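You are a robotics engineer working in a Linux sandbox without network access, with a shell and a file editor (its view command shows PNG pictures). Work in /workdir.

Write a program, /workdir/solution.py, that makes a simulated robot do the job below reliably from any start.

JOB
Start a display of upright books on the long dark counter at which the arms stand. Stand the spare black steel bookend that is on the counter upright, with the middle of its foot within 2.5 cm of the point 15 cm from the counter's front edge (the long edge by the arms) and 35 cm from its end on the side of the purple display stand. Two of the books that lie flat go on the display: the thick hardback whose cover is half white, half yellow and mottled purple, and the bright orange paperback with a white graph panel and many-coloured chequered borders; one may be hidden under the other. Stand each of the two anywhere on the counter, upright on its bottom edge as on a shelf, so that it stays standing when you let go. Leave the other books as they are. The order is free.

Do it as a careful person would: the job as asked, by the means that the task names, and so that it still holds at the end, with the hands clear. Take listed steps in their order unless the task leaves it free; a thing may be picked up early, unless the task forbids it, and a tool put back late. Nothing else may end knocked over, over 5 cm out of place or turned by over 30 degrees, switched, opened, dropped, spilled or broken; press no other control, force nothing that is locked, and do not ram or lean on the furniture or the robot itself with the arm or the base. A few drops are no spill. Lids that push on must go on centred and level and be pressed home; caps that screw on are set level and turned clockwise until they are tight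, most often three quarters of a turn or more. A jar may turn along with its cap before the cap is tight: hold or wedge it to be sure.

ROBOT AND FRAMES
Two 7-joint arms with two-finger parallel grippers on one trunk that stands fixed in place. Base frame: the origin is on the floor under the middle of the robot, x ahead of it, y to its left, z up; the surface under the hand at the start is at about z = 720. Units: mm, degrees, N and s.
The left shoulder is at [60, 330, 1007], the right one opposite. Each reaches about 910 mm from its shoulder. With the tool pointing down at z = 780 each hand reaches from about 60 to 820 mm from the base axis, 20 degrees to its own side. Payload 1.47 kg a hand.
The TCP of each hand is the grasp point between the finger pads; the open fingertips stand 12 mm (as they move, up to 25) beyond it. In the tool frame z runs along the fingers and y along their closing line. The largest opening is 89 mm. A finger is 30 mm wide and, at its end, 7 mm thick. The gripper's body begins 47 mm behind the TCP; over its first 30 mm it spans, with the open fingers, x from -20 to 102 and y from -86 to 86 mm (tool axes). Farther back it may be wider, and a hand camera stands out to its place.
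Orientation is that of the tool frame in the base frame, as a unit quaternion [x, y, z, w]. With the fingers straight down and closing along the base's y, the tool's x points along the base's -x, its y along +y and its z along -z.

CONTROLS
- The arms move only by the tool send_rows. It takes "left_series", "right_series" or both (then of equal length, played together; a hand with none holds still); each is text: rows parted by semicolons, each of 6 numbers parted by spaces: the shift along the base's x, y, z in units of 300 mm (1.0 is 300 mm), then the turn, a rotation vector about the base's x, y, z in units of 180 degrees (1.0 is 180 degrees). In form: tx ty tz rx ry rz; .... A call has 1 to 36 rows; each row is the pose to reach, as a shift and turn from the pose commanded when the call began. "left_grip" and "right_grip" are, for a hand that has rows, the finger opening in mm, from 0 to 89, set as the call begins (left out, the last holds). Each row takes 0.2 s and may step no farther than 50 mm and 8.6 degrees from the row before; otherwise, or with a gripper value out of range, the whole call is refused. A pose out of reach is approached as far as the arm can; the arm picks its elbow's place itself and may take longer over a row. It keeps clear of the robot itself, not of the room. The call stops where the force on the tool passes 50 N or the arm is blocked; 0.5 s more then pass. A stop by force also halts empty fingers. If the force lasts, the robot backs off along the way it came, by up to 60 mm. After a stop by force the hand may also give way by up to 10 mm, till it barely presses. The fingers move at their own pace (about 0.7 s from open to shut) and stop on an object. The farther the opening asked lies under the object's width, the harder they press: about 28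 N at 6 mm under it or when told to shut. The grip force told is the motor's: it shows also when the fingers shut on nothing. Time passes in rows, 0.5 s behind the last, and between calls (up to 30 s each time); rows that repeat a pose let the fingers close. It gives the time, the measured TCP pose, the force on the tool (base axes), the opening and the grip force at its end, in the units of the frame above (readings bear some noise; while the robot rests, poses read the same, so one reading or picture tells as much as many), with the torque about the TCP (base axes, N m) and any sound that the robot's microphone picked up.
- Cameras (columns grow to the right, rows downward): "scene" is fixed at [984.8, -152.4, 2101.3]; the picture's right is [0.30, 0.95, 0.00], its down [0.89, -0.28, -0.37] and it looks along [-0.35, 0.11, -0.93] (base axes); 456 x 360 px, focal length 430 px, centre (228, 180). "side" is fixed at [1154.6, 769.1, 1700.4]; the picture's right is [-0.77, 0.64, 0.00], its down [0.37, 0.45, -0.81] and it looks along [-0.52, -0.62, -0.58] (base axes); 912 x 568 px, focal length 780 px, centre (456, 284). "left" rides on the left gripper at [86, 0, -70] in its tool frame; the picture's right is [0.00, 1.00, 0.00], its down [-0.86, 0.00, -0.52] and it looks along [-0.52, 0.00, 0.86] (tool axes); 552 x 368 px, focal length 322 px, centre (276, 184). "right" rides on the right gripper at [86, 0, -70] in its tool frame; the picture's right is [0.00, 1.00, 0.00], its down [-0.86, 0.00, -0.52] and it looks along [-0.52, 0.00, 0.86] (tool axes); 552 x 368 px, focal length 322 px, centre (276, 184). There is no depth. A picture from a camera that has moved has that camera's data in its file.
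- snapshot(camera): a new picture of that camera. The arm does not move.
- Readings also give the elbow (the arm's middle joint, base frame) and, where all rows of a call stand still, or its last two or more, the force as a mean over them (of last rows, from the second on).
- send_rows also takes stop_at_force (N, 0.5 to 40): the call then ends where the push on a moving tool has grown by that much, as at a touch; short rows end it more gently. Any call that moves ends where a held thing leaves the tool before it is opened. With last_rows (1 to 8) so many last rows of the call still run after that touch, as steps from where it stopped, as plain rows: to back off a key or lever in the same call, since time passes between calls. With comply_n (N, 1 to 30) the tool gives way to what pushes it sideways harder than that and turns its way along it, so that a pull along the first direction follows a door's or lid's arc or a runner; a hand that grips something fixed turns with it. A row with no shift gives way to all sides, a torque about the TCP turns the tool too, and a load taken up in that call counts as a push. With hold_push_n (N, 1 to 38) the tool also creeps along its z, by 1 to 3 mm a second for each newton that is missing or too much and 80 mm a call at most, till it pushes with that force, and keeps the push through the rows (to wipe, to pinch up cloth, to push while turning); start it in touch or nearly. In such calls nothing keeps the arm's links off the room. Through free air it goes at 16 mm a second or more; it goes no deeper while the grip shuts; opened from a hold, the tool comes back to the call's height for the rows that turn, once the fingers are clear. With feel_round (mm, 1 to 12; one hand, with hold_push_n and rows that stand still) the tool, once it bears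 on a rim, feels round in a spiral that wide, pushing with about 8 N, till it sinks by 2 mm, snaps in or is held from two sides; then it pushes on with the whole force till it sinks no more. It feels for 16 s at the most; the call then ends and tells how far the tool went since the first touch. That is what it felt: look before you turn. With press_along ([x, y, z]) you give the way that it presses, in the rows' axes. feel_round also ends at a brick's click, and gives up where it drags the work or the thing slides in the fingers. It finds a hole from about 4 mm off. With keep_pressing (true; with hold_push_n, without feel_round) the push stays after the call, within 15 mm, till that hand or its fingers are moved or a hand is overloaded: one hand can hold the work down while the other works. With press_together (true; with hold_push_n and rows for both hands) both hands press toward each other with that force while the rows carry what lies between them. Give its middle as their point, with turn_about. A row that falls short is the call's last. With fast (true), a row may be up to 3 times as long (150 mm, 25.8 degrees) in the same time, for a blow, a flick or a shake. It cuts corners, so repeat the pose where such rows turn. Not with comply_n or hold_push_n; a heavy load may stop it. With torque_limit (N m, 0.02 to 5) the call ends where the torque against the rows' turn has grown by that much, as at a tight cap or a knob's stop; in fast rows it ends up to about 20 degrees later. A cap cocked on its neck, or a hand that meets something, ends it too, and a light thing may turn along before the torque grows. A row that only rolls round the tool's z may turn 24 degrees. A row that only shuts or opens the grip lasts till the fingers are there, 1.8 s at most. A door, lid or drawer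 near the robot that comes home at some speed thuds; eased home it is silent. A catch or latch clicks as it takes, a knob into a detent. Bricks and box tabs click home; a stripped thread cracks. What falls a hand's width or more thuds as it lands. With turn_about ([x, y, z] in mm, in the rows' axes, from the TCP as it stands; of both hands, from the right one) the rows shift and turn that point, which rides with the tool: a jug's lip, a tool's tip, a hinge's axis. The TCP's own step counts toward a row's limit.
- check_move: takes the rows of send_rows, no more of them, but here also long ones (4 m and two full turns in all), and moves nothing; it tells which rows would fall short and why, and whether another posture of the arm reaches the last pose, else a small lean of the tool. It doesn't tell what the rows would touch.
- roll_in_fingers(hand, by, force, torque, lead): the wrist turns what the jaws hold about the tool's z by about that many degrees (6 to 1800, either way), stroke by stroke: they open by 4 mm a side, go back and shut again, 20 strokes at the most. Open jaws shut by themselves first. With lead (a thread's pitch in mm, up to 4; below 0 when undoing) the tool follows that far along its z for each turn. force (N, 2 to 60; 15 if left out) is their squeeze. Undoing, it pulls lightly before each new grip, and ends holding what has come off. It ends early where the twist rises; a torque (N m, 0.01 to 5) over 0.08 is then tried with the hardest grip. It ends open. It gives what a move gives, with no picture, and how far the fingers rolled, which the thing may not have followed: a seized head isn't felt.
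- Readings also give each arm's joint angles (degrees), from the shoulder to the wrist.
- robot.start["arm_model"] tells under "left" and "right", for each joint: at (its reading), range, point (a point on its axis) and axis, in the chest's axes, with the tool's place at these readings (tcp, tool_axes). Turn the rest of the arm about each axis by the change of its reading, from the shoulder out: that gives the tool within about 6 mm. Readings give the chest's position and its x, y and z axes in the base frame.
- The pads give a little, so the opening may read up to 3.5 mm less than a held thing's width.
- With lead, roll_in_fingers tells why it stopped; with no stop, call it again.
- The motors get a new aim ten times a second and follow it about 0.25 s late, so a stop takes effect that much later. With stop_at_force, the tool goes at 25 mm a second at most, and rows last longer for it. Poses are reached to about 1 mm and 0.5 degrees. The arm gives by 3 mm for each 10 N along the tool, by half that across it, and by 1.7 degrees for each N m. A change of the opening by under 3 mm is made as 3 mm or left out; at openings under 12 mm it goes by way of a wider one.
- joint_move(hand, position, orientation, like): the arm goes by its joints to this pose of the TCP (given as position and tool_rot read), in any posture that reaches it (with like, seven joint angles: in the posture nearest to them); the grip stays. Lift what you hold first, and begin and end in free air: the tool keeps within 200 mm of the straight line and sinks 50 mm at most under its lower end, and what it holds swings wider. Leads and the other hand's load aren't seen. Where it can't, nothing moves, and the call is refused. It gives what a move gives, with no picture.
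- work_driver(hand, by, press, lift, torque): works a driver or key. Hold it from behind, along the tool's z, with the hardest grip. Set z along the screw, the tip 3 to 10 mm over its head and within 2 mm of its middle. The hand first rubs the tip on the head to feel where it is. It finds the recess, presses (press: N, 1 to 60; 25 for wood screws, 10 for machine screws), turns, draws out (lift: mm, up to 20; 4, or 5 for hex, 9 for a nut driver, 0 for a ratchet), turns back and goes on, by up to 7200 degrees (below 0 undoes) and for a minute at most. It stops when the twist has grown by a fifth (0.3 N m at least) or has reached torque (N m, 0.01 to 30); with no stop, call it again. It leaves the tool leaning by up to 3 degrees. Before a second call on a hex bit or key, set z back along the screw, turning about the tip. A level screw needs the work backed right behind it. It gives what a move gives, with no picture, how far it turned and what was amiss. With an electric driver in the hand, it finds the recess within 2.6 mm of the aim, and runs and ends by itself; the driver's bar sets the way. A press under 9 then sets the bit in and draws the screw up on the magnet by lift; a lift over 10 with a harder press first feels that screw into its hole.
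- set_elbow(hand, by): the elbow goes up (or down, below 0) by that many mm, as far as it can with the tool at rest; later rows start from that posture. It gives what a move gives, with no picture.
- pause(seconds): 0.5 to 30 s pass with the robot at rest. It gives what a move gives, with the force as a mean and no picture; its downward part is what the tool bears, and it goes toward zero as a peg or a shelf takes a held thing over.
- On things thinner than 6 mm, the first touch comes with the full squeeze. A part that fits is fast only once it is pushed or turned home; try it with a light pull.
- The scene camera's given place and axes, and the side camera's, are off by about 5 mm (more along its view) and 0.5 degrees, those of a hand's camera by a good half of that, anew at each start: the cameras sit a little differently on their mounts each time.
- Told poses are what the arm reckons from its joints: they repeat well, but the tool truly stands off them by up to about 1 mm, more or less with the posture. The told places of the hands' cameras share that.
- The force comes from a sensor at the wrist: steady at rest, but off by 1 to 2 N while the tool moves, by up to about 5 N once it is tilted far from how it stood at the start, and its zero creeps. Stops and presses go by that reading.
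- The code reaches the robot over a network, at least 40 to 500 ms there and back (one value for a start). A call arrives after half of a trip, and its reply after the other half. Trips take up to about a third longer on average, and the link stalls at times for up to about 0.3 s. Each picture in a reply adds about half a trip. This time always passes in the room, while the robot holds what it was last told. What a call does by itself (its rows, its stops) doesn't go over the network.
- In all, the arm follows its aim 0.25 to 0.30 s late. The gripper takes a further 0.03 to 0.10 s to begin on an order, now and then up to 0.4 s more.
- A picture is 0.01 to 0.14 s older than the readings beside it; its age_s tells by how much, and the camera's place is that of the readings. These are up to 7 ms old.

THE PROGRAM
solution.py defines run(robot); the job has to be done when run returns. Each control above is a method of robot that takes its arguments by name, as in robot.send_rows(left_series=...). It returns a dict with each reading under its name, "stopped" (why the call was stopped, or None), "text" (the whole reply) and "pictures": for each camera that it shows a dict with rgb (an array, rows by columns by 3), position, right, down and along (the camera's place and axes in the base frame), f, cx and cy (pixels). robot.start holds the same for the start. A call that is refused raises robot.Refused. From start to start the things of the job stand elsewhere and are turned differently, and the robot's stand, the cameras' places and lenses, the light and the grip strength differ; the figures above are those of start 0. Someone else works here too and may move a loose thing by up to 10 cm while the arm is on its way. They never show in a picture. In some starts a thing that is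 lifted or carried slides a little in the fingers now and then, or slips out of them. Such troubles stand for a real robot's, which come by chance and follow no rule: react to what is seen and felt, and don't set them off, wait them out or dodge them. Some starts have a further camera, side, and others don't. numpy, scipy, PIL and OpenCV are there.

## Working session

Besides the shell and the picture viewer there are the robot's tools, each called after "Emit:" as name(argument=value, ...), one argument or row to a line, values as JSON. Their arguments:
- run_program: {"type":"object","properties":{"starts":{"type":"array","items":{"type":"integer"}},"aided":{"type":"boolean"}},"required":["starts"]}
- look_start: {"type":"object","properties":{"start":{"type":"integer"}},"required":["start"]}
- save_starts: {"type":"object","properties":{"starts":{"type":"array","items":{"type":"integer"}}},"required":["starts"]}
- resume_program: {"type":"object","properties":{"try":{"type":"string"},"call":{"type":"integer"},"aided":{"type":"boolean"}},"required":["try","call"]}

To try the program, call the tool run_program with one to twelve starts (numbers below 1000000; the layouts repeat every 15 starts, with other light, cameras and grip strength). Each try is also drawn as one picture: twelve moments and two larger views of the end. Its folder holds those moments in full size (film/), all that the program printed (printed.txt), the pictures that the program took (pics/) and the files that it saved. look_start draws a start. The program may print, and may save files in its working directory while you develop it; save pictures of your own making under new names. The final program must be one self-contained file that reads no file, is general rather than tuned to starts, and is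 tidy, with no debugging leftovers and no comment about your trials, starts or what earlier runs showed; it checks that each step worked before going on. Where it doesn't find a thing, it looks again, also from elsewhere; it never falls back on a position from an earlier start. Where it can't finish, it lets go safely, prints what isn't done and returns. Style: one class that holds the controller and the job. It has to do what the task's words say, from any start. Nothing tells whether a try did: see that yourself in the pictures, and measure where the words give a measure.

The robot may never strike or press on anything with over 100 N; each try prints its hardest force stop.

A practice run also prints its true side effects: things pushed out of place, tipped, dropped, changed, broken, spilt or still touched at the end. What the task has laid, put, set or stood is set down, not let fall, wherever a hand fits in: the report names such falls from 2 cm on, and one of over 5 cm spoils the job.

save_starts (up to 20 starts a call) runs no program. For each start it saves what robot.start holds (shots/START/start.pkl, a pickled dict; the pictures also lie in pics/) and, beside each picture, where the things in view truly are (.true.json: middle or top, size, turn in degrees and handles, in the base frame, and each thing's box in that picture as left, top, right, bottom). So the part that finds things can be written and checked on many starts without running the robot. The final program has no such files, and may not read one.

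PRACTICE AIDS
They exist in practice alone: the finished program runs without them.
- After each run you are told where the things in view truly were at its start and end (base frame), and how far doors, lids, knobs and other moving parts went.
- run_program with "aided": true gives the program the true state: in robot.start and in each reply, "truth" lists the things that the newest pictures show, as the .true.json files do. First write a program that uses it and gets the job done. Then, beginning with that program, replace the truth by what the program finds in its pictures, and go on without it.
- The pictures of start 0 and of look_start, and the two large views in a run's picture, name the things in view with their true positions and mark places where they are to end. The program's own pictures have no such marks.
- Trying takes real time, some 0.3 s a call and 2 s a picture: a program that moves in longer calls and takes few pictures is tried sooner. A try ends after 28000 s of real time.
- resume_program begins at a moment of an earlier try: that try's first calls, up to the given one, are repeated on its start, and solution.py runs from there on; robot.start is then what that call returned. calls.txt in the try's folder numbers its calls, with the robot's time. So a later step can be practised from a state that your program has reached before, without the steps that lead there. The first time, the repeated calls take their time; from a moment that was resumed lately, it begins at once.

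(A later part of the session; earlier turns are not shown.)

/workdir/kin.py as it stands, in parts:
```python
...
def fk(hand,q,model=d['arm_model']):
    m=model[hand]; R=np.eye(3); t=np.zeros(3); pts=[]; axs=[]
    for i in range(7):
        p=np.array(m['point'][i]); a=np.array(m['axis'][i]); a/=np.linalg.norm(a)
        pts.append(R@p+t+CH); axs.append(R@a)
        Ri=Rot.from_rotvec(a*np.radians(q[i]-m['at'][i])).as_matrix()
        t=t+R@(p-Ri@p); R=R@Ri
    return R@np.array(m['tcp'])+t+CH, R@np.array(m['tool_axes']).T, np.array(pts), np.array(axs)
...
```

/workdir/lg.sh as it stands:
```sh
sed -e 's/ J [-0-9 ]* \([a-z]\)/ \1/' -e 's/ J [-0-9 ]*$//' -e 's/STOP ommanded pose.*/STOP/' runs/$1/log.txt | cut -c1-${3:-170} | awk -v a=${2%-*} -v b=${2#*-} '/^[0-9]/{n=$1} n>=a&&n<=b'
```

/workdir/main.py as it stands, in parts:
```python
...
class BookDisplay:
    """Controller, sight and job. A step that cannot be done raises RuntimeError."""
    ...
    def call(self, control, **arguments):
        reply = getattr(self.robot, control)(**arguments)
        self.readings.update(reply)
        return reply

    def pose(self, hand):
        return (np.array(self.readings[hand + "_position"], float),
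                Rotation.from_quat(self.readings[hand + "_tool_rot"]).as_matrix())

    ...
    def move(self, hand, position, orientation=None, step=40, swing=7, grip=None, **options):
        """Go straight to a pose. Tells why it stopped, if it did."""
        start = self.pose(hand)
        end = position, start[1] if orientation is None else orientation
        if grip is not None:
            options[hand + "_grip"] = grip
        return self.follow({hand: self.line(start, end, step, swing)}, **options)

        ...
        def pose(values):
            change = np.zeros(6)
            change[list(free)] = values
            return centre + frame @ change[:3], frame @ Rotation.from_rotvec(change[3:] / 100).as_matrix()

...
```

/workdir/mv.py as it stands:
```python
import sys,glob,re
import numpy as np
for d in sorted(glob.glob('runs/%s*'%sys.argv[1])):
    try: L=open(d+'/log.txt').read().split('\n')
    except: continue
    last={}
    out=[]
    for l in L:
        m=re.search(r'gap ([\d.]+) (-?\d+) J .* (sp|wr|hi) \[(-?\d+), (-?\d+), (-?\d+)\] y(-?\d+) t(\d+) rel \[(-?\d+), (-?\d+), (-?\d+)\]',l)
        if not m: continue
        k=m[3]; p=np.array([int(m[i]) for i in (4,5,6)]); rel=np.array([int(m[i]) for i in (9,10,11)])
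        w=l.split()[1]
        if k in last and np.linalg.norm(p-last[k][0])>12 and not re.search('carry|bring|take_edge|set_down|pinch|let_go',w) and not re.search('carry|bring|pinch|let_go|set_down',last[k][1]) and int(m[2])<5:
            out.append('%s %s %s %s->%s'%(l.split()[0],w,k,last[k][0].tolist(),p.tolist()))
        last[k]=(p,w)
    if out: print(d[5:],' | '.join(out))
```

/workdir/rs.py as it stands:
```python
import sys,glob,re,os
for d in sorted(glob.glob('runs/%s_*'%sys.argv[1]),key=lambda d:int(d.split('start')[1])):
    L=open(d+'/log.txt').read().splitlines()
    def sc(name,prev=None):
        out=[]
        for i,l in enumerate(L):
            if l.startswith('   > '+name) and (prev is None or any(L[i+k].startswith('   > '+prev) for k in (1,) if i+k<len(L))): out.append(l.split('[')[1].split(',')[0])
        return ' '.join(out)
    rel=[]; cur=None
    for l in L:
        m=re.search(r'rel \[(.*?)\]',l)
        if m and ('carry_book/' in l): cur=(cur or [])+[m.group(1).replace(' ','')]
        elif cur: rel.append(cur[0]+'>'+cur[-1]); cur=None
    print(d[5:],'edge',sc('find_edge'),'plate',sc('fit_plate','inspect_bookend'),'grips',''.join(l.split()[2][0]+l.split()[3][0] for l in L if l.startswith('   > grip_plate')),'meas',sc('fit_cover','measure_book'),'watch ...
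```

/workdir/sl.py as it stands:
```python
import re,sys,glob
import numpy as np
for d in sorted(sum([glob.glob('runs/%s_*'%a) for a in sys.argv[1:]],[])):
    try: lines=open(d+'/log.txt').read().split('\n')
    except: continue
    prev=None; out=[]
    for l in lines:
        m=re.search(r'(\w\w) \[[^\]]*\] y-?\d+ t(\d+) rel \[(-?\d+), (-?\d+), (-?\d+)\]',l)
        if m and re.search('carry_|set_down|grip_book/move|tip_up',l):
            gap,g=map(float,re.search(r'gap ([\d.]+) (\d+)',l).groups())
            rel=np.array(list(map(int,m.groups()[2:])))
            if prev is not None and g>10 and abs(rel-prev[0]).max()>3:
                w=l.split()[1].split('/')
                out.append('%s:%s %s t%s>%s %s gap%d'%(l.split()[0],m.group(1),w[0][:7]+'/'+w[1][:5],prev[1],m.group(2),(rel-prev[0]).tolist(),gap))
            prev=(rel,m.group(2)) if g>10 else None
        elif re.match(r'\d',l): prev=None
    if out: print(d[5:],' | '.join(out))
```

```bash
cd /workdir && cat > ge.py <<'E'
import sys,glob,re
import numpy as np
G=[];B=[]
for pat in sys.argv[1:]:
  for d in sorted(glob.glob('runs/%s*'%pat)):
    t=open(d+'/log.txt').read()
    m=re.search(r'find_counter None \[\s*([-\d.]+)\s+([-\d.]+)',t); g=np.array([float(m[1]),float(m[2])])
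    true=np.array([min((340,390,440),key=lambda x:abs(x-g[0])),min((170,220,270),key=lambda x:abs(x-g[1]))])
    ib=re.findall(r'inspect_bookend \[\[([-\d.]+), ([-\d.]+), [-\d.]+\], ([-\d.]+), \[([-\d.]+), ([-\d.]+)',t)
    sp=re.findall(r' sp \[(-?\d+), (-?\d+), (-?\d+)\] y(-?\d+)',t)
    if not ib or not sp: continue
    seen=np.array([float(ib[-1][3]),float(ib[-1][4])]); p=np.array([float(x) for x in sp[-1][:2]])
    G.append(g-true);B.append(seen-p)
    print(d[5:],'goal err',(g-true).round(1),'seen-true',(seen-p).round(1),'seen-goal',(seen-g).round(1),'final',np.linalg.norm(p-true).round(1),'yaw',sp[-1][3],len(ib))
print(np.mean(G,0),np.std(G,0),np.mean(B,0),np.std(B,0))
E
python ge.py 019 012 010 | cut -c1-130
```

```text
019_start129 goal err [-1.7  1.5] seen-true [ 8.  -0.9] seen-goal [ 2.7 -1.4] final 7.1 yaw -89 4
019_start130 goal err [6. 5.] seen-true [-1.8  5.3] seen-goal [1.2 5.3] final 10.3 yaw -90 3
019_start131 goal err [ 5.  11.7] seen-true [-2.9  0.3] seen-goal [6.1 0.6] final 18.4 yaw -90 4
019_start132 goal err [3.7 6.1] seen-true [-1.5  0.3] seen-goal [-0.2  0.2] final 7.8 yaw -90 3
019_start133 goal err [5.  2.5] seen-true [1.3 1.6] seen-goal [1.3 2.1] final 5.8 yaw 90 3
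019_start134 goal err [4.6 7.1] seen-true [-1.1 -0.6] seen-goal [ 2.3 -0.7] final 10.6 yaw 90 4
019_start135 goal err [0.  2.5] seen-true [3.3 4.6] seen-goal [-0.7  4.1] final 4.5 yaw -90 3
019_start136 goal err [0.8 1.3] seen-true [ 6.2 -3.4] seen-goal [-1.6 -2.7] final 7.3 yaw 89 4
019_start137 goal err [-1.5  4.5] seen-true [3.9 2.8] seen-goal [1.4 3.3] final 6.4 yaw -90 3
019_start138 goal err [0.7 3.2] seen-true [ 0.2 -1.5] seen-goal [ 3.5 -0.7] final 5.7 yaw -90 5
019_start139 goal err [ 3.5 10. ] seen-true [4.3 0. ] seen-goal [-0.2  0. ] final 10.0 yaw -90 3
019_start140 goal err [0.5 4. ] seen-true [4.1 0.7] seen-goal [0.6 0.7] final 5.0 yaw -90 3
012_start113 goal err [2.5 5.5] seen-true [-1.2  1.5] seen-goal [0.3 2. ] final 7.2 yaw 89 3
012_start114 goal err [2. 3.] seen-true [5.9 0.4] seen-goal [ 1.9 -0.6] final 2.8 yaw -90 4
012_start115 goal err [3.  3.5] seen-true [-3.5  2.2] seen-goal [-1.5  2.7] final 6.4 yaw -90 3
012_start116 goal err [-1.  -0.3] seen-true [ 3.  -5.1] seen-goal [ 2.  -4.8] final 2.0 yaw -89 3
012_start117 goal err [4. 8.] seen-true [ 0.4 -0.7] seen-goal [ 3.4 -0.7] final 10.6 yaw -90 2
012_start118 goal err [0. 4.] seen-true [-0.7 -1. ] seen-goal [1.3 0. ] final 5.4 yaw 90 2
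012_start119 goal err [1.5 6. ] seen-true [2.6 0. ] seen-goal [3.1 0. ] final 6.3 yaw 90 4
012_start120 goal err [6. 7.] seen-true [ 3.2 -2.4] seen-goal [ 4.2 -3.4] final 9.2 yaw -90 3
012_start121 goal err [6. 6.] seen-true [-0.6 -1.3] seen-goal [ 0.4 -1.3] final 9.2 yaw 90 3
012_start122 goal err [3.8 7.3] seen-true [-1.9 -0.7] seen-goal [3.3 0. ] final 12.0 yaw -90 3
012_start123 goal err [4.5 7.5] seen-true [-1.8  3.5] seen-goal [0.7 4. ] final 10.6 yaw -90 4
012_start124 goal err [2. 4.] seen-true [6.9 1.7] seen-goal [1.9 0.7] final 4.2 yaw -90 3
010_start101 goal err [2.  2.7] seen-true [ 2.1 -1. ] seen-goal [ 0.1 -0.7] final 3.0 yaw -89 3
010_start102 goal err [2.2 6.1] seen-true [7.1 0.7] seen-goal [3.9 0.6] final 6.1 yaw -90 4
010_start103 goal err [2.  8.5] seen-true [1.6 0.5] seen-goal [0.6 0. ] final 8.1 yaw 90 3
010_start104 goal err [3. 6.] seen-true [3.3 0.6] seen-goal [5.3 0.6] final 7.8 yaw 90 4
010_start105 goal err [3.5 8.1] seen-true [ 0.4 -1.2] seen-goal [ 3.9 -1.3] final 10.6 yaw -90 3
010_start106 goal err [3.8 4.3] seen-true [-1.7 -0.5] seen-goal [-1.5 -0.8] final 5.7 yaw 90 3
010_start107 goal err [1.5 0. ] seen-true [6.5 3. ] seen-goal [2. 4.] final 3.2 yaw -90 3
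010_start108 goal err [6.  7.5] seen-true [2.  0.5] seen-goal [3. 0.] final 9.9 yaw -90 4
010_start109 goal err [5. 7.] seen-true [-7.7  1.9] seen-goal [0.3 1.9] final 14.8 yaw -90 3
010_start110 goal err [5.  5.5] seen-true [-3.9 -1.7] seen-goal [-1.9 -2.2] final 8.6 yaw -90 3
010_start111 goal err [ 1.3 -0.6] seen-true [ 1.4 -1.9] seen-goal [ 4.1 -1.3] final 4.0 yaw -90 5
010_start112 goal err [4.5 2. ] seen-true [-3.9 -2.7] seen-goal [ 0.6 -2.7] final 9.2 yaw -90 2
[2.79722222 4.94444444] [2.14637758 2.82434304] [1.20833333 0.15277778] [3.60295982 2.12609267]
```

```bash
cd /workdir && cat > cv_.py <<'E'
import pickle,glob,numpy as np,cv2
ims=[]
for r in ('019_start131','019_start139'):
    f=sorted(glob.glob('runs/%s/snap_*findcounter*.pkl'%r)); print(f)
    p,t,rd=pickle.load(open(f[-1],'rb'))
    tt=t['table top']; print(tt)
    c=np.array(tt['top']); sz=tt['size']
    A=np.array([p[k] for k in('right','down','along')])
    def pr(q):
        s=A@(np.array(q)-p['position']); return (p['f']*s[0]/s[2]+p['cx'], p['f']*s[1]/s[2]+p['cy'])
    im=cv2.resize(np.clip(p['rgb'].astype(float)*1.8,0,255).astype('u1'),None,fx=2,fy=2,interpolation=cv2.INTER_CUBIC)
    for x in range(-357,0,30):
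        u,v=pr(c+[x,620,0]); cv2.circle(im,(int(2*u),int(2*v)),2,(255,0,0),-1)
    for y in range(300,620,30):
        u,v=pr(c+[-357,y,0]); cv2.circle(im,(int(2*u),int(2*v)),2,(255,0,0),-1)
    ims.append(im[:520,100:1000])
cv2.imwrite('corner_view.png',np.vstack(ims)[...,::-1])
E
python cv_.py
```

```text
['runs/019_start131/snap_008_left_findcounter.pkl']
{'name': 'table top', 'top': [597.0, -50.0, 720.0], 'size': [1230.0, 705.0], 'yaw': -90.0}
['runs/019_start139/snap_008_left_findcounter.pkl']
{'name': 'table top', 'top': [547.0, -50.0, 720.0], 'size': [1230.0, 705.0], 'yaw': -90.0}
```

View /workdir/corner_view.png

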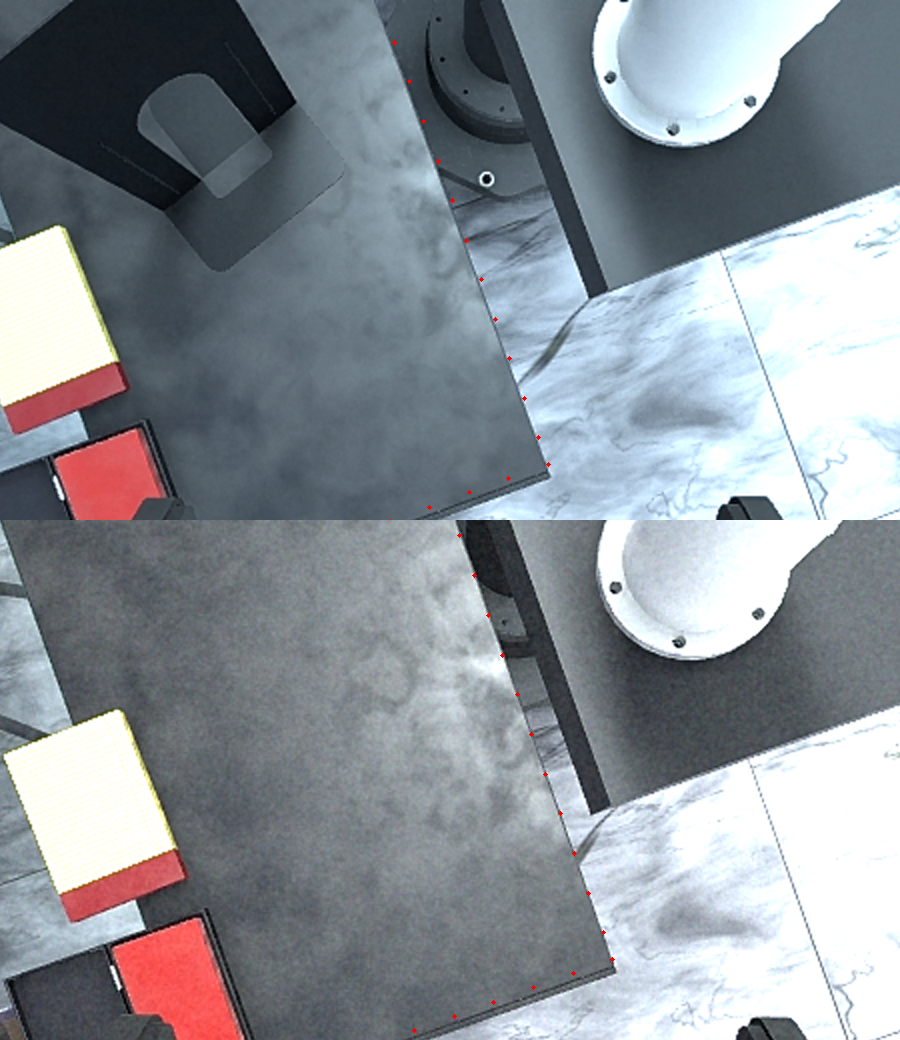

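```bash
cd /workdir && python sl.py 019 | cut -c1-400; python rs.py 019 | cut -c1-200; python mv.py 019; grep -c "False" runs/019_start1*/log.txt
```

```text
019_start131 30:sp set_dow/feel t0>0 [-4, 0, 5] gap2 | 83:wr stand_b/tip_u t2>21 [-1, 0, 5] gap38
019_start132 86:wr stand_b/carry t90>90 [-5, -1, 15] gap38
019_start140 67:wr stand_b/tip_u t1>21 [-4, 1, 6] gap38 | 76:wr stand_b/tip_u t65>91 [0, 0, 4] gap38 | 141:hi stand_b/carry t90>88 [-2, -1, 15] gap28
019_start129 edge 0.15 0.3 plate 0.99 0.99 0.95 0.94 grips lFlT meas 0.93 0.88 watch 0.94 0.81 0.89 0.82 chk 0.96 0.89 0.95 1,-9,70>2,-9,67 1,-6,72>2,-7,71 | [] []
019_start130 edge 0.13 0.32 plate 0.91 0.94 0.94 grips lT meas 0.93 0.89 watch 0.95 0.76 0.91 0.82 chk 0.96 0.88 0.95 4,-10,70>4,-10,69 3,-8,70>2,-7,71 | [] []
019_start131 edge 0.14 0.3 plate 0.92 0.73 0.95 0.95 grips lTlT meas 0.93 0.9 watch 0.95 0.76 0.9 0.8 chk 0.96 0.89 0.95 0,-10,74>2,-9,67 0,-7,71>-1,-7,69 | [] []
019_start132 edge 0.14 0.25 plate 0.97 0.95 0.95 grips lT meas 0.92 0.88 watch 0.94 0.81 0.89 0.83 chk 0.96 0.89 0.95 2,-9,72>-2,-10,83 -3,-9,83>-2,-9,68 2,-7,74>1,-7,70 | [] []
019_start133 edge 0.14 0.32 plate 0.93 0.91 0.89 grips lT meas 0.92 0.89 watch 0.95 0.75 0.89 0.8 chk 0.96 0.89 0.95 5,-10,70>5,-9,67 3,-8,70>3,-7,70 | [] []
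019_start134 edge 0.12 0.25 plate 0.89 0.92 0.95 0.95 grips rTlT meas 0.93 0.9 watch 0.95 0.76 0.91 0.82 chk 0.96 0.88 0.95 0,-10,74>1,-9,68 -2,-7,78>-2,-7,69 | [] []
019_start135 edge 0.15 0.3 plate 0.99 0.9 0.91 grips lT meas 0.92 0.89 watch 0.9 0.63 0.85 0.72 chk 0.96 0.9 0.95 3,-10,72>5,-9,67 4,-7,72>4,-7,71 | [] []
019_start136 edge 0.11 0.25 plate 1.0 0.96 0.94 0.94 grips lFlT meas 0.94 0.9 watch 0.95 0.73 0.9 0.82 chk 0.96 0.86 0.95 1,-9,72>1,-9,68 -1,-7,74>-1,-7,70 | [] []
019_start137 edge 0.13 0.26 plate 0.91 0.92 0.93 grips lT meas 0.92 0.89 watch 0.96 0.75 0.91 0.82 chk 0.96 0.86 0.95 3,-9,76>4,-10,69 3,-6,76>2,-7,70 | [] []
019_start138 edge 0.13 0.26 plate 0.98 0.83 0.82 0.87 0.85 grips lFlFlT meas 0.93 0.9 watch 0.91 0.74 0.86 0.74 chk 0.96 0.89 0.95 3,-10,70>3,-9,67 3,-8,73>2,-7,69 | [] []
019_start139 edge 0.15 0.32 plate 0.95 0.93 0.91 grips lT meas 0.93 0.91 watch 0.75 0.71 0.83 0.69 chk 0.95 0.85 0.95 1,-10,70>0,-10,68 0,-7,71>-1,-7,70 | [] []
019_start140 edge 0.14 0.32 plate 0.95 0.93 0.94 grips lT meas 0.93 0.9 watch 0.93 0.77 0.86 0.76 chk 0.96 0.9 0.95 -6,-10,84>-7,-9,68 -4,-8,72>-6,-7,85 -6,-7,85>-7,-7,70 | [] []
019_start129 24 place_bookend/grip_plate/move sp [290, -18, 817]->[300, -73, 817] | 25 grip_plate/feel/move sp [300, -73, 817]->[304, -93, 817]
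019_start131 24 place_bookend/grip_plate/move sp [382, 271, 817]->[418, 313, 817]
019_start136 24 place_bookend/grip_plate/move sp [410, 100, 817]->[429, 149, 817]
runs/019_start129/log.txt:1
runs/019_start130/log.txt:0
runs/019_start131/log.txt:0
runs/019_start132/log.txt:0
runs/019_start133/log.txt:0
runs/019_start134/log.txt:0
runs/019_start135/log.txt:0
runs/019_start136/log.txt:1
runs/019_start137/log.txt:0
runs/019_start138/log.txt:2
runs/019_start139/log.txt:0
runs/019_start140/log.txt:0
```

```bash
cd /workdir && sh lg.sh 019_start138 10-52 175 | grep -vE "snap|park" | cut -c1-165; python - <<'E'
import glob,re,numpy as np
for d in sorted(glob.glob('/workdir/runs/01[029]_*')):
    L=[l for l in open(d+'/log.txt') if l.startswith('   >')]
    w=[eval(L[i-1].split(' ',6)[-1]) for i,l in enumerate(L) if 'watch_book' in l]
    print(d[-3:],' '.join('%.2f/%.0f'%(b[0],np.linalg.norm(np.subtract(a[1],b[1]))) for a,b in zip(w[::2],w[1::2])),end=' | ')
E
```

```text
13 look_at/travel/move l 21.5 377 206 1146 F -0.3 0.2 0.7 T -0.02 -0.09 0.02 gap 88.8 0 sp [380, -101, 817] y-34 t0 rel [-129, -303, 307] 
15 look_at/travel/move r 25.1 377 -206 1146 F 0.4 -0.1 0.6 T 0 0.01 -0.01 gap 88.8 0 sp [380, -101, 817] y-34 t0 rel [-158, 103, 289] 
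   > fit_plate [0.95, [372.5, -106.2, 720.0], 57.2] 
   > fit_plate [0.92, [379.4, -100.8, 720.0], 55.4] 
   > fit_plate [0.83, [369.9, -93.7, 720.0], 56.0] 
   > fit_plate [0.74, [370.7, -102.2, 720.0], 56.7] 
18 inspect_bookend/travel/move l 34.1 413 26 1083 F -0.1 0.4 -0.1 T -0.05 -0.03 0 gap 88.8 0 sp [380, -101, 817] y-34 t0 rel [-64, 99, 272] 
19 inspect_bookend/travel/move l 38.4 449 -155 1020 F 0.2 -0.1 0.2 T 0.02 0.03 0.01 gap 88.8 0 sp [380, -101, 817] y-34 t0 rel [10, -88, 203] 
21 inspect_bookend/travel/move l 40.1 408 -129 1020 F 0.1 -0.1 0.4 T 0.01 0.01 0 gap 88.8 0 sp [380, -101, 817] y-34 t0 rel [9, -40, 202] 
   > fit_plate [0.98, [374.6, -97.4, 720.0], 56.0] 
   > inspect_bookend [[374.6, -97.4, 720.0], 56.0, [381.3, -101.9, 720.0]] 
23 grip_plate/travel/move l 41.8 408 -129 1019 F 0 -0.1 -0.1 T 0.02 0.01 0 gap 88.8 0 sp [380, -101, 817] y-34 t0 rel [9, -40, 202] 
24 place_bookend/grip_plate/move l 42.9 407 -129 1019 F 0 -0.1 0.1 T 0.01 0 0 gap 88.8 0 sp [380, -101, 817] y-34 t0 rel [9, -39, 201] 
25 grip_plate/feel/move l 44.0 407 -129 1017 F 0 -0.1 0.2 T 0.02 0 0 gap 88.8 0 sp [380, -101, 817] y-34 t0 rel [10, -38, 200] 
26 place_bookend/grip_plate/fingers l 46.3 407 -128 1017 F 0 -0.3 0.1 T 0.04 0.01 -0.01 gap 0.0 18 sp [380, -101, 817] y-34 t0 rel [8, -38, 200] 
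   > grip_plate left False 
27 x/place_bookend/fingers l 48.4 407 -128 1017 F -0.1 -0.4 0.1 T 0.05 -0.01 0 gap 49.6 0 sp [380, -101, 817] y-34 t0 rel [8, -38, 200] 
28 inspect_bookend/travel/move l 49.6 450 -148 1021 F -0.2 -0.1 0.4 T 0.01 -0.02 0 gap 88.8 0 sp [380, -101, 817] y-34 t0 rel [1, -84, 204] 
30 inspect_bookend/travel/move l 52.2 299 -47 1018 F 0 0 0.2 T 0 0.01 0.01 gap 88.8 0 sp [380, -101, 817] y-34 t0 rel [-1, 98, 201] 
   > fit_plate [0.83, [370.6, -100.7, 720.0], 55.3] 
   > inspect_bookend [[370.6, -100.7, 720.0], 55.3, [377.2, -105.2, 720.0]] 
32 grip_plate/travel/move l 54.1 339 -78 1020 F 0.3 -0.4 0.3 T 0.05 0.04 0 gap 88.8 0 sp [380, -101, 817] y-34 t0 rel [4, 47, 203] 
33 place_bookend/grip_plate/move l 55.2 340 -78 1018 F 0.1 0 0 T -0.01 0.01 0 gap 88.8 0 sp [380, -101, 817] y-34 t0 rel [3, 46, 200] 
34 grip_plate/feel/move l 56.3 340 -78 1016 F 0 0 0.3 T -0.01 0 0 gap 88.8 0 sp [380, -101, 817] y-34 t0 rel [3, 46, 199] 
35 place_bookend/grip_plate/fingers l 58.6 340 -78 1016 F 0 0 0.2 T 0 -0.01 0 gap 0.0 16 sp [380, -101, 817] y-34 t0 rel [3, 46, 199] 
   > grip_plate left False 
36 x/place_bookend/fingers l 60.6 340 -78 1016 F 0 0 0.3 T -0.01 0 0 gap 49.6 0 sp [380, -101, 817] y-34 t0 rel [3, 46, 199] 
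37 inspect_bookend/travel/move l 61.7 340 -78 1016 F -0.1 0.1 0.2 T -0.01 -0.01 0 gap 88.8 0 sp [380, -101, 817] y-34 t0 rel [3, 46, 199] 
39 inspect_bookend/travel/move l 63.7 297 -50 1020 F 0 -0.2 0.5 T 0.02 0.01 0 gap 88.8 0 sp [380, -101, 817] y-34 t0 rel [5, 98, 203] 
   > fit_plate [0.82, [371.2, -98.8, 720.0], 56.7] 
   > inspect_bookend [[371.2, -98.8, 720.0], 56.7, [377.9, -103.2, 720.0]] 
41 grip_plate/travel/move l 65.7 330 -72 1019 F -0.1 0.2 -0.1 T -0.02 0 0 gap 88.8 0 sp [380, -101, 817] y-34 t0 rel [2, 58, 202] 
42 place_bookend/grip_plate/move l 69.1 371 -99 950 F -0.4 0 0.1 T 0 -0.04 0 gap 88.8 0 sp [380, -101, 817] y-34 t0 rel [3, 8, 133] 
43 grip_plate/feel/move l 72.8 371 -99 885 F -0.1 0.1 0.1 T -0.01 0 0.01 gap 88.8 0 sp [380, -101, 817] y-34 t0 rel [4, 8, 68] 
44 place_bookend/grip_plate/fingers l 76.1 371 -99 885 F -0.1 -0.1 0.2 T 0.03 -0.01 0 gap 2.0 21 sp [379, -101, 818] y-33 t0 rel [3, 7, 67] 
   > grip_plate left True 
45 place_bookend/carry_bookend/move l 77.5 372 -99 899 F 0 -0.1 -2.9 T 0 0 0 gap 2.0 21 sp [380, -101, 831] y-33 t0 rel [3, 7, 68] 
46 place_bookend/carry_bookend/move l 81.4 390 180 896 F -0.2 0 -2.9 T 0 -0.02 0.01 gap 2.0 21 sp [398, 178, 829] y-33 t1 rel [3, 8, 67] 
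47 carry_bookend/travel/move l 84.7 390 182 897 F -0.2 0.1 -2.9 T -0.02 0 0 gap 2.0 21 sp [394, 173, 829] y-90 t0 rel [3, 9, 68] 
48 set_down/feel/move l 87.0 392 182 885 F -0.3 0 -2.4 T 0 0.04 0.01 gap 2.0 21 sp [394, 174, 818] y-90 t0 rel [3, 8, 67] STOP
49 carry_bookend/set_down/move l 88.1 391 182 885 F 0.4 0 -0.6 T 0.01 -0.01 0.01 gap 2.0 21 sp [394, 174, 818] y-90 t0 rel [3, 8, 67] 
50 x/place_bookend/fingers l 91.2 391 182 883 F -0.1 -0.1 0.3 T 0.02 -0.01 0.01 gap 49.6 0 sp [394, 174, 817] y-90 t0 rel [3, 8, 66] 
51 place_bookend/rise/move l 93.2 391 182 1021 F -0.4 -0.2 -0.1 T 0.02 -0.04 0.01 gap 49.6 0 sp [394, 174, 817] y-90 t0 rel [3, 7, 204] 
52 inspect_bookend/travel/move l 94.7 392 91 1019 F 0.2 0.2 0.2 T -0.03 0.02 0 gap 88.8 0 sp [394, 174, 817] y-90 t0 rel [3, -82, 202] 
101 0.75/7 0.79/2 | 102 0.77/10 0.78/2 | 103 0.74/8 0.78/2 | 104 0.79/4 0.81/1 | 105 0.70/43 0.75/1 | 106 0.79/4 0.81/1 | 107 0.77/7 0.80/1 | 108 0.70/6 0.72/2 | 109 0.78/5 0.83/1 | 110 0.76/3 0.76/2 | 111 0.76/5 0.81/1 | 112 0.76/4 0.73/1 | 113 0.64/60 0.69/1 | 114 0.62/5 0.73/1 | 115 0.73/6 0.81/1 | 116 0.76/10 0.78/3 | 117 0.78/7 | 118 0.82/4 | 119 0.80/4 0.83/2 | 120 0.76/7 0.79/1 | 121 0.80/5 0.81/1 | 122 0.79/4 0.79/1 | 123 0.78/4 0.80/1 | 124 0.79/3 0.80/1 | 129 0.81/4 0.82/1 | 130 0.76/6 0.82/1 | 131 0.76/7 0.80/1 | 132 0.81/4 0.83/2 | 133 0.75/6 0.80/1 | 134 0.76/6 0.82/3 | 135 0.63/4 0.72/1 | 136 0.73/6 0.82/2 | 137 0.75/6 0.82/1 | 138 0.74/6 0.74/3 | 139 0.71/51 0.69/2 | 140 0.77/5 0.76/1 | 
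```

```bash
cd /workdir && awk '$1>=17 && $1<=47 && /^[0-9]/' runs/019_start138/log.txt | sed -e 's/ F .* gap/ gap/' -e 's/ sp .*//' | grep -v snap; sed -n 19,24p runs/019_start138/calls.txt | cut -c1-400; python - <<'E'
import pickle
s=pickle.load(open('/workdir/shots/0/start.pkl','rb'))
print([j['range'] for j in s['arm_model']['left']['joints']] if 'joints' in s['arm_model']['left'] else s['arm_model']['left'])
E
```

```text
17 park/travel/move r 29.8 330 -481 1150 gap 88.8 0 J -140 -74 35 107 48 132 168
18 inspect_bookend/travel/move l 34.1 413 26 1083 gap 88.8 0 J 21 -25 14 133 24 44 -34
19 inspect_bookend/travel/move l 38.4 449 -155 1020 gap 88.8 0 J 30 35 35 66 -19 85 118
21 inspect_bookend/travel/move l 40.1 408 -129 1020 gap 88.8 0 J 24 23 37 83 -14 78 118
23 grip_plate/travel/move l 41.8 408 -129 1019 gap 88.8 0 J 24 23 37 83 -14 78 118
24 place_bookend/grip_plate/move l 42.9 407 -129 1019 gap 88.8 0 J 24 23 37 83 -14 78 118
25 grip_plate/feel/move l 44.0 407 -129 1017 gap 88.8 0 J 24 23 37 83 -14 78 118
26 place_bookend/grip_plate/fingers l 46.3 407 -128 1017 gap 0.0 18 J 24 23 37 83 -14 78 119
27 x/place_bookend/fingers l 48.4 407 -128 1017 gap 49.6 0 J 24 23 37 83 -14 78 119
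28 inspect_bookend/travel/move l 49.6 450 -148 1021 gap 88.8 0 J 29 33 34 67 -18 84 116
30 inspect_bookend/travel/move l 52.2 299 -47 1018 gap 88.8 0 J 18 -7 38 115 4 72 110
32 grip_plate/travel/move l 54.1 339 -78 1020 gap 88.8 0 J 18 4 39 104 -2 72 113
33 place_bookend/grip_plate/move l 55.2 340 -78 1018 gap 88.8 0 J 18 4 39 105 -3 72 113
34 grip_plate/feel/move l 56.3 340 -78 1016 gap 88.8 0 J 18 4 39 105 -3 72 113
35 place_bookend/grip_plate/fingers l 58.6 340 -78 1016 gap 0.0 16 J 18 4 39 105 -3 72 113
36 x/place_bookend/fingers l 60.6 340 -78 1016 gap 49.6 0 J 18 4 39 105 -3 72 113
37 inspect_bookend/travel/move l 61.7 340 -78 1016 gap 88.8 0 J 18 4 39 105 -3 72 113
39 inspect_bookend/travel/move l 63.7 297 -50 1020 gap 88.8 0 J 18 -8 38 115 5 71 109
41 grip_plate/travel/move l 65.7 330 -72 1019 gap 88.8 0 J 17 2 39 107 -2 72 113
42 place_bookend/grip_plate/move l 69.1 371 -99 950 gap 88.8 0 J 103 19 -55 105 18 65 98
43 grip_plate/feel/move l 72.8 371 -99 885 gap 88.8 0 J 100 24 -51 110 22 56 95
44 place_bookend/grip_plate/fingers l 76.1 371 -99 885 gap 2.0 21 J 100 24 -51 110 22 56 95
45 place_bookend/carry_bookend/move l 77.5 372 -99 899 gap 2.0 21 J 100 23 -52 109 21 58 96
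46 place_bookend/carry_bookend/move l 81.4 390 180 896 gap 2.0 21 J 85 -29 -58 144 -30 56 105
47 carry_bookend/travel/move l 84.7 390 182 897 gap 2.0 21 J 95 -39 -66 142 -40 63 56
19 38.4 s send_rows
20 38.7 s snapshot
21 40.1 s send_rows
22 40.5 s snapshot
23 41.8 s send_rows
24 42.9 s send_rows
{'at': [39.82, -13.81, -13.58, 114.42, -3.29, 78.92, -152.68], 'range': [[-175.0, 175.0], [-116.0, 118.0], [-175.0, 175.0], [-3.0, 181.0], [-175.0, 175.0], [-95.0, 178.0], [-175.0, 175.0]], 'point': [[60.0, 330.0, 0.0], [60.0, 330.0, 0.0], [6.3, 374.8, 284.5], [52.2, 352.5, 296.7], [366.3, 195.8, 307.5], [366.3, 195.8, 307.5], [434.1, 161.0, 210.7]], 'axis': [[0.0, 0.0, -1.0], [0.6403, 0.7681, 0.0], [0.1834, -0.1529, -0.9711], [0.4473, 0.8927, -0.0561], [-0.8729, 0.4493, 0.1902], [0.4577, 0.8891, 0.0002], [-0.0018, 0.0007, 1.0]], 'slides': [False, False, False, False, False, False, False], 'tcp': [434.3, 160.9, 60.9], 'tool_axes': [[-1.0, -0.0013, -0.0018], [-0.0013, 1.0, -0.0007], [0.0018, -0.0007, -1.0]]}
```

```bash
cd /workdir && cat kin.py | head -70
```

```text
import pickle, numpy as np
from scipy.spatial.transform import Rotation as Rot
from scipy.optimize import least_squares
d=pickle.load(open('/workdir/shots/0/start.pkl','rb'))
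CH=np.array(d['chest position'])
def fk(hand,q,model=d['arm_model']):
    m=model[hand]; R=np.eye(3); t=np.zeros(3); pts=[]; axs=[]
    for i in range(7):
        p=np.array(m['point'][i]); a=np.array(m['axis'][i]); a/=np.linalg.norm(a)
        pts.append(R@p+t+CH); axs.append(R@a)
        Ri=Rot.from_rotvec(a*np.radians(q[i]-m['at'][i])).as_matrix()
        t=t+R@(p-Ri@p); R=R@Ri
    return R@np.array(m['tcp'])+t+CH, R@np.array(m['tool_axes']).T, np.array(pts), np.array(axs)
def ik(hand,p,R,q0,w=0.002):
    m=d['arm_model'][hand]; lo,hi=np.array(m['range']).T
    def f(q):
        pp,RR,_,_=fk(hand,q)
        return np.r_[pp-p,300*Rot.from_matrix(RR@R.T).as_rotvec(),w*(q-q0)]
    r=least_squares(f,np.clip(q0,lo+1,hi-1),bounds=(lo,hi))
    return r.x,np.linalg.norm(r.fun[:6])
if __name__=='__main__':
    np.set_printoptions(precision=0,suppress=True,linewidth=200)
    rng=np.random.default_rng(0)
    for s in (1,-1):
        R=np.array([[0,s,0],[0,0,s],[1,0,0]],float).T
        for k in range(8):
            q0=np.array(d['right_joint angles'])+(rng.normal(size=7)*40 if k else 0)
            q,e=ik('right',np.array([680,-170,797.]),R,q0)
            print(s,q,round(e,1),*fk('right',q)[2][[3,4,6]])
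```

```bash
cd /workdir && cat > e6.py <<'E'

def run(robot):
    s=BookDisplay.__new__(BookDisplay); s.robot=robot; s.readings=dict(robot.start)
    r=robot.pause(seconds=0.5); s.readings.update(r)
    print(r['left_joint angles'], r['left_elbow'])
    p,R=s.pose('left'); tgt=np.array([300,-47,1020.])
    rows=';'.join(' '.join('%.4f'%x for x in np.r_[(tgt-p)*k/6/300,0,0,0]) for k in range(1,7))
    print(robot.check_move(left_series=rows)['text'])
    r=s.call('send_rows',left_series=rows); print(r['text'], r['stopped'], [k for k in r])
    r=s.call('set_elbow',hand='left',by=-80); print(r['text'][:600])
    s.move('left',tgt); print(s.readings['text'][:700])
E
cat main.py e6.py > solution.py
```

```text
(no output)
```

Emit:
resume_program(
  try="019_start138",
  call=19,
  aided=true,
)

```text
start 138: the program ran to its end; ended at 44 s after 5 calls; force stops 0; side effects: none; picture: runs/020_start138/film.png
truly, at the start (base frame, mm): spare bookend middle [380.0, -101.0, 817.0], turned -34.0 degrees; table top top [597.0, -100.0, 720.0], turned -90.0 degrees; writing handbook hardback middle [729.0, -225.0, 821.0], turned 90.0 degrees; highland journeys paperback middle [770.0, -220.0, 790.0], turned 90.0 degrees; slip pad middle [548.0, 300.0, 724.0], turned 2.0 degrees; back half of the writing handbook hardback middle [729.0, -225.0, 840.0], turned to -0.0 degrees (shut 0.0, open 178.0); sponge middle [530.0, -570.0, 736.0]; barcode scanner trigger middle [541.0, -675.0, 845.0], turned to -0.0 degrees (shut 0.0, open 12.0); barcode scanner middle [575.0, -675.0, 816.0], turned -90.0 degrees; back half of the highland journeys paperback middle [770.0, -220.0, 805.0], turned to -0.0 degrees (shut 0.0, open 178.0); ink pad middle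 [534.0, 440.0, 727.0], turned -90.0 degrees
truly, at the end (base frame, mm): spare bookend middle [380.0, -101.0, 817.0], turned -34.0 degrees; table top top [597.0, -100.0, 720.0], turned -90.0 degrees; writing handbook hardback middle [729.0, -225.0, 821.0], turned 90.0 degrees; highland journeys paperback middle [770.0, -220.0, 790.0], turned 90.0 degrees; back half of the writing handbook hardback middle [729.0, -225.0, 840.0], turned to -0.0 degrees (shut 0.0, open 178.0); barcode scanner trigger middle [541.0, -675.0, 845.0], turned to -0.0 degrees (shut 0.0, open 12.0); barcode scanner middle [575.0, -675.0, 816.0], turned -90.0 degrees; back half of the highland journeys paperback middle [770.0, -220.0, 805.0], turned to -0.0 degrees (shut 0.0, open 178.0)
truly, parts that move: back half of the writing handbook hardback turns from 0 (shut) to 178 (open) degrees: -0 at the start, -0 to -0 on the way, -0 at the end; barcode scanner trigger turns from 0 (shut) to 12 (open) degrees: -0 at the start, -0 to -0 on the way, -0 at the end; back half of the highland journeys paperback turns from 0 (shut) to 178 (open) degrees: -0 at the start, -0 to -0 on the way, -0 at the end; back half of the hundred years paperback turns from 0 (shut) to 178 (open) degrees: -0 at the start, -0 to -0 on the way, -0 at the end; back half of the business basics paperback turns from 0 (shut) to 178 (open) degrees: -0 at the start, -0 to -0 on the way, -0 at the end
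1.4, 37.2, 85.2, -12.9, 77.4, 118.0]
left_elbow: [182.1, 243.9, 1265.0]
left hand out of reach, approached as far as the arm can: row 2 (row 2: the arm would meet the other arm; short by 6.0 mm and 0.0 degrees)
right_position: [330.1, -480.1, 1150.1]
right_tool_rot: [0.645, 0.764, -0.001, -0.001]
right_contact_force: [-0.1, 0.5, 0.0]
right_wrist_torque: [-0.07, -0.01, 0.0]
right_finger_gap: 88.8
right_grasp_force: 0.1
right_joint angles: [-140.0, -73.6, 35.3, 107.3, 47.8, 131.6, 167.8]
right_elbow: [285.8, -179.9, 1131.0]
left joints allow a turn about the tool's z of: [80.0, -40.0]
chest position: [0.1, -0.1, 1007.3]
chest axes: [[1.0, 0.0, 0.0], [0.0, 1.0, 0.0], [0.0, 0.0, 1.0]] None ['stopped', 'text', 'time_s', 'left_position', 'left_tool_rot', 'left_contact_force', 'left_wrist_torque', 'left_finger_gap', 'left_grasp_force', 'left_joint angles', 'left_elbow', 'left hand out of reach, approached as far as the arm can', 'right_position', 'right_tool_rot', 'right_contact_force', 'right_wrist_torque', 'right_finger_gap', 'right_grasp_force', 'right_joint angles', 'right_elbow', "left joints allow a turn about the tool's z of", 'chest position', 'chest axes', 'truth', 'pictures']
time_s: 43.2
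left_position: [404.0, -123.0, 1020.4]
left_tool_rot: [0.879, 0.477, -0.002, 0.004]
left_contact_force: [-0.2, -0.2, 0.1]
left_wrist_torque: [0.03, -0.02, 0.0]
left_finger_gap: 88.8
left_grasp_force: 0.0
left_joint angles: [-0.8, 51.8, 90.1, 81.7, -52.0, 94.7, 139.7]
left_elbow: [291.0, 280.9, 1188.0]
right_position: [330.1, -480.5, 1150.1]
right_tool_rot: [0.646, 0.764, 0.0, 0.0]
right_contact_force: [0.0, 0.3, 0.1]
right_wrist_torque: [-0.05, -0.01, 0.0]
right_finger_gap: 88.8
right_grasp_force: 0.1
right_joint angles: [-140.0, -73.6, 35.3, 107.3, 47.8, 131.6, 167.8]
right_elbow
time_s: 44.3
left_position: [403.8, -122.9, 1020.0]
left_tool_rot: [0.879, 0.477, -0.002, 0.003]
left_contact_force: [0.0, -0.1, 0.1]
left_wrist_torque: [0.01, 0.01, 0.0]
left_finger_gap: 88.8
left_grasp_force: 0.0
left_joint angles: [-0.7, 51.7, 89.9, 81.7, -51.9, 94.7, 139.7]
left_elbow: [291.0, 280.9, 1188.0]
left hand out of reach, approached as far as the arm can: row 1 (row 1: the arm would meet the other arm; short by 32.0 mm and 0.0 degrees)
right_position: [330.0, -480.5, 1150.1]
right_tool_rot: [0.646, 0.764, -0.001, -0.001]
right_contact_force: [0.1, 0.3, 0.1]
right_wrist_torque: [-0.04, 0.01, 0.0]
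right_finger_gap: 88.8
right_grasp_force: 0.0
right_joint angles: [-140.1, -73.6, 3
```

```bash
cd /workdir && cat > pk.py <<'E'
import glob,re,sys,collections,numpy as np
from kin import *
C=collections.Counter()
for d in sorted(glob.glob('runs/%s_*'%sys.argv[1])):
    k=collections.Counter()
    for l in open(d+'/log.txt'):
        m=re.search(r'park/travel/move ([lr]) [\d.]+ (\d+) (-?\d+) (\d+) .* J ((-?\d+ ){7})',l+' ')
        if m and abs(abs(int(m[3]))-480)<10:
            q=np.array(m[5].split(),float); h={'l':'left','r':'right'}[m[1]]; k[h]+=1
            e=fk(h,q)[2][3]
            C[(h,k[h],tuple((np.round(q/15)*15).astype(int).tolist()),tuple((np.round(e/30)*30).astype(int).tolist()))]+=1
for k in sorted(C): print(k,C[k])
E
python pk.py 019; sed -e 's/ F .* gap/ gap/' -e 's/ sp .*//' runs/019_start138/log.txt | head -22 | grep -v snap
```

```text
('left', 1, (-45, -30, 15, 120, 15, 90, -135), (0, 240, 1290)) 1
('left', 1, (-30, -30, 0, 120, 0, 90, -135), (-30, 270, 1290)) 1
('left', 1, (-15, -30, -15, 120, 0, 90, -120), (-60, 330, 1290)) 1
('left', 1, (0, -30, -15, 120, -15, 90, -120), (-60, 360, 1290)) 5
('left', 1, (15, -30, -30, 120, -15, 105, -120), (-60, 360, 1290)) 1
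('left', 1, (15, -30, -30, 120, -15, 105, -105), (-60, 390, 1260)) 1
('left', 1, (30, -45, -30, 120, -30, 105, -105), (-60, 450, 1260)) 2
('left', 2, (-75, 90, 150, 105, -60, 150, -45), (150, 600, 1080)) 1
('left', 2, (-45, -30, 15, 120, 0, 90, -135), (0, 240, 1290)) 1
('left', 2, (-30, -30, 0, 120, 0, 90, -135), (-30, 270, 1290)) 1
('left', 2, (-15, -30, -15, 120, 0, 90, -120), (-60, 330, 1290)) 1
('left', 2, (0, -30, -15, 120, -15, 90, -120), (-60, 330, 1290)) 1
('left', 2, (0, -30, -15, 120, -15, 90, -120), (-60, 360, 1290)) 1
('left', 2, (15, -30, -30, 120, -15, 105, -105), (-60, 390, 1260)) 4
('left', 2, (30, -45, -30, 120, -15, 105, -105), (-60, 420, 1260)) 1
('left', 2, (90, -75, -30, 105, -45, 135, -60), (90, 600, 1110)) 1
('left', 3, (-75, 90, 150, 105, -60, 150, -45), (120, 600, 1080)) 1
('left', 3, (-45, -30, 0, 120, 0, 90, -135), (-30, 270, 1290)) 1
('left', 3, (-45, -30, 15, 120, 0, 90, -135), (0, 240, 1290)) 1
('left', 3, (-15, -30, -15, 120, 0, 90, -120), (-60, 330, 1290)) 1
('left', 3, (0, -30, -15, 120, -15, 90, -120), (-60, 360, 1290)) 1
('left', 3, (0, -30, -15, 120, 0, 90, -120), (-60, 330, 1290)) 1
('left', 3, (15, -30, -30, 120, -15, 105, -105), (-60, 390, 1260)) 4
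('left', 3, (30, -45, -30, 120, -15, 105, -105), (-60, 420, 1260)) 1
('left', 3, (90, -75, -30, 105, -45, 135, -60), (60, 600, 1110)) 1
('left', 4, (-15, -30, -15, 120, 0, 90, -120), (-60, 330, 1290)) 1
('right', 1, (-135, -75, 30, 105, 45, 135, 165), (300, -180, 1140)) 1
('right', 1, (-135, 45, 135, 105, -30, 105, -90), (-60, -510, 1230)) 2
('right', 1, (15, -45, -30, 120, -15, 105, -105), (-60, -390, 1260)) 1
('right', 1, (30, -45, -30, 120, -30, 105, -105), (-60, -450, 1230)) 1
('right', 1, (30, -45, -30, 120, -30, 105, -105), (-60, -450, 1260)) 1
('right', 1, (45, -45, -45, 105, -30, 105, -90), (-60, -510, 1230)) 1
('right', 1, (45, -45, -45, 105, -30, 105, -90), (-60, -480, 1230)) 3
('right', 1, (45, -45, -45, 120, -30, 105, -90), (-60, -480, 1230)) 2
('right', 2, (-135, -75, 30, 105, 45, 135, 165), (300, -180, 1140)) 1
('right', 2, (-135, 45, 135, 105, -30, 105, -90), (-60, -510, 1230)) 2
('right', 2, (15, -30, -30, 120, -15, 105, -105), (-60, -390, 1260)) 1
('right', 2, (30, -45, -30, 120, -30, 105, -105), (-60, -450, 1230)) 1
('right', 2, (30, -45, -30, 120, -30, 105, -105), (-60, -450, 1260)) 1
('right', 2, (45, -45, -45, 105, -30, 105, -90), (-60, -480, 1230)) 5
('right', 2, (60, -60, -45, 105, -30, 105, -90), (-30, -540, 1200)) 1
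('right', 3, (45, -45, -45, 105, -30, 105, -90), (-60, -480, 1230)) 2
('right', 3, (45, -45, -45, 105, -30, 105, -90), (-30, -510, 1230)) 1
('right', 3, (60, -60, -45, 105, -45, 120, -75), (-30, -540, 1200)) 3
('right', 3, (60, -60, -45, 105, -30, 105, -90), (-30, -540, 1200)) 2
('right', 3, (60, -60, -45, 105, -30, 105, -90), (-30, -510, 1200)) 2
('right', 3, (60, -60, -45, 105, -30, 120, -90), (-30, -540, 1200)) 2
1 x/rise/move l 1.8 444 131 1120 gap 88.8 0 J 46 -8 -17 101 -2 88 -150
2 x/rise/move r 3.2 457 -352 1120 gap 88.8 0 J -62 -24 45 107 16 90 161
3 look_at/travel/move l 5.4 377 207 1146 gap 88.8 0 J 38 -1 -26 88 13 121 -154
5 look_at/travel/move r 8.0 378 -207 1146 gap 88.8 0 J -93 -34 74 85 31 134 175
   > find_edge [0.13, [241.5, 1.1, 720.0], [-1.0, -0.0, 0.0]] 
7 look_at/travel/move l 11.8 292 516 1076 gap 88.8 0 J 14 -21 -53 112 2 107 -142
   > find_edge [0.26, [239.2, 522.5, 720.0], [-0.0, 1.0, 0.0]] 
   > find_counter None [390.7 173.2 720. ]
9 park/travel/move l 14.1 331 480 1151 gap 88.8 0 J 8 -34 -23 114 -13 98 -113
10 park/travel/move r 17.4 330 -480 1150 gap 88.8 0 J -140 -74 35 108 48 132 167
13 look_at/travel/move l 21.5 377 206 1146 gap 88.8 0 J 32 -1 -20 88 13 121 -154
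15 look_at/travel/move r 25.1 377 -206 1146 gap 88.8 0 J -113 -64 55 79 44 155 144
   > fit_plate [0.95, [372.5, -106.2, 720.0], 57.2] 
   > fit_plate [0.92, [379.4, -100.8, 720.0], 55.4] 
   > fit_plate [0.83, [369.9, -93.7, 720.0], 56.0] 
```

```bash
cd /workdir && python - <<'E'
import glob,pickle,numpy as np
for f in sorted(glob.glob('shots/*/start.pkl'),key=lambda f:int(f.split('/')[1]))[:30]:
    d=pickle.load(open(f,'rb'))
    print(f.split('/')[1],*[np.round(d[k]).astype(int).tolist() for k in('left_position','left_joint angles','right_position','right_joint angles')],np.round(d['right_tool_rot'],2),len(d['pictures']))
E
ls shots | wc -l
```

```text
0 [434, 161, 1068] [40, -14, -14, 114, -3, 79, -153] [366, -139, 1080] [60, -25, -22, 120, -9, 83, -139] [ 0.  1.  0. -0.] 4
1 [446, 125, 1035] [41, -8, -12, 115, -2, 74, -150] [383, -260, 1084] [74, -44, -41, 123, -27, 92, -139] [0. 1. 0. 0.] 4
2 [367, 138, 1076] [61, -25, -23, 121, -10, 82, -138] [430, -171, 1007] [82, -24, -51, 124, -20, 72, -140] [0. 1. 0. 0.] 4
3 [446, 121, 1037] [41, -8, -12, 114, -2, 74, -150] [401, -232, 1053] [76, -38, -44, 125, -26, 85, -139] [0. 1. 0. 0.] 4
4 [374, 114, 1081] [61, -20, -22, 117, -7, 82, -138] [428, -174, 1060] [84, -26, -49, 117, -20, 82, -139] [-0.  1. -0.  0.] 4
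5 [468, 229, 1004] [79, -22, -57, 122, -19, 72, -150] [429, -174, 1032] [82, -25, -50, 121, -20, 77, -140] [0. 1. 0. 0.] 4
6 [417, 200, 1066] [72, -27, -41, 119, -18, 82, -143] [425, -183, 1079] [95, -34, -54, 114, -27, 88, -133] [0. 1. 0. 0.] 4
7 [407, 220, 1029] [70, -32, -42, 128, -21, 78, -142] [431, -168, 1034] [66, -18, -37, 120, -11, 75, -146] [0. 1. 0. 0.] 4
8 [492, 207, 974] [106, -33, -77, 118, -34, 73, -137] [424, -187, 1033] [81, -28, -49, 123, -22, 78, -139] [0. 1. 0. 0.] 4
9 [448, 114, 981] [26, -5, 3, 120, 0, 65, -151] [399, -234, 1042] [76, -39, -45, 127, -27, 84, -138] [0. 1. 0. 0.] 4
10 [442, 139, 998] [47, -10, -19, 122, -3, 68, -151] [453, -240, 1031] [90, -37, -60, 120, -32, 83, -139] [0. 1. 0. 0.] 4
11 [432, 167, 1017] [39, -14, -14, 123, -4, 71, -153] [447, -122, 980] [37, -6, -8, 122, -1, 65, -151] [ 0.  1. -0. -0.] 4
12 [418, 198, 1065] [72, -27, -41, 119, -17, 82, -144] [447, -123, 1007] [44, -8, -15, 118, -2, 69, -150] [0. 1. 0. 0.] 4
13 [417, 201, 1020] [38, -20, -16, 127, -6, 72, -155] [438, -152, 998] [83, -19, -52, 123, -16, 70, -141] [0. 1. 0. 0.] 4
14 [528, 92, 983] [4, 11, 25, 102, -5, 68, -150] [448, -305, 1052] [63, -28, -47, 120, -21, 81, -157] [-0.  1.  0.  0.] 4
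15
```

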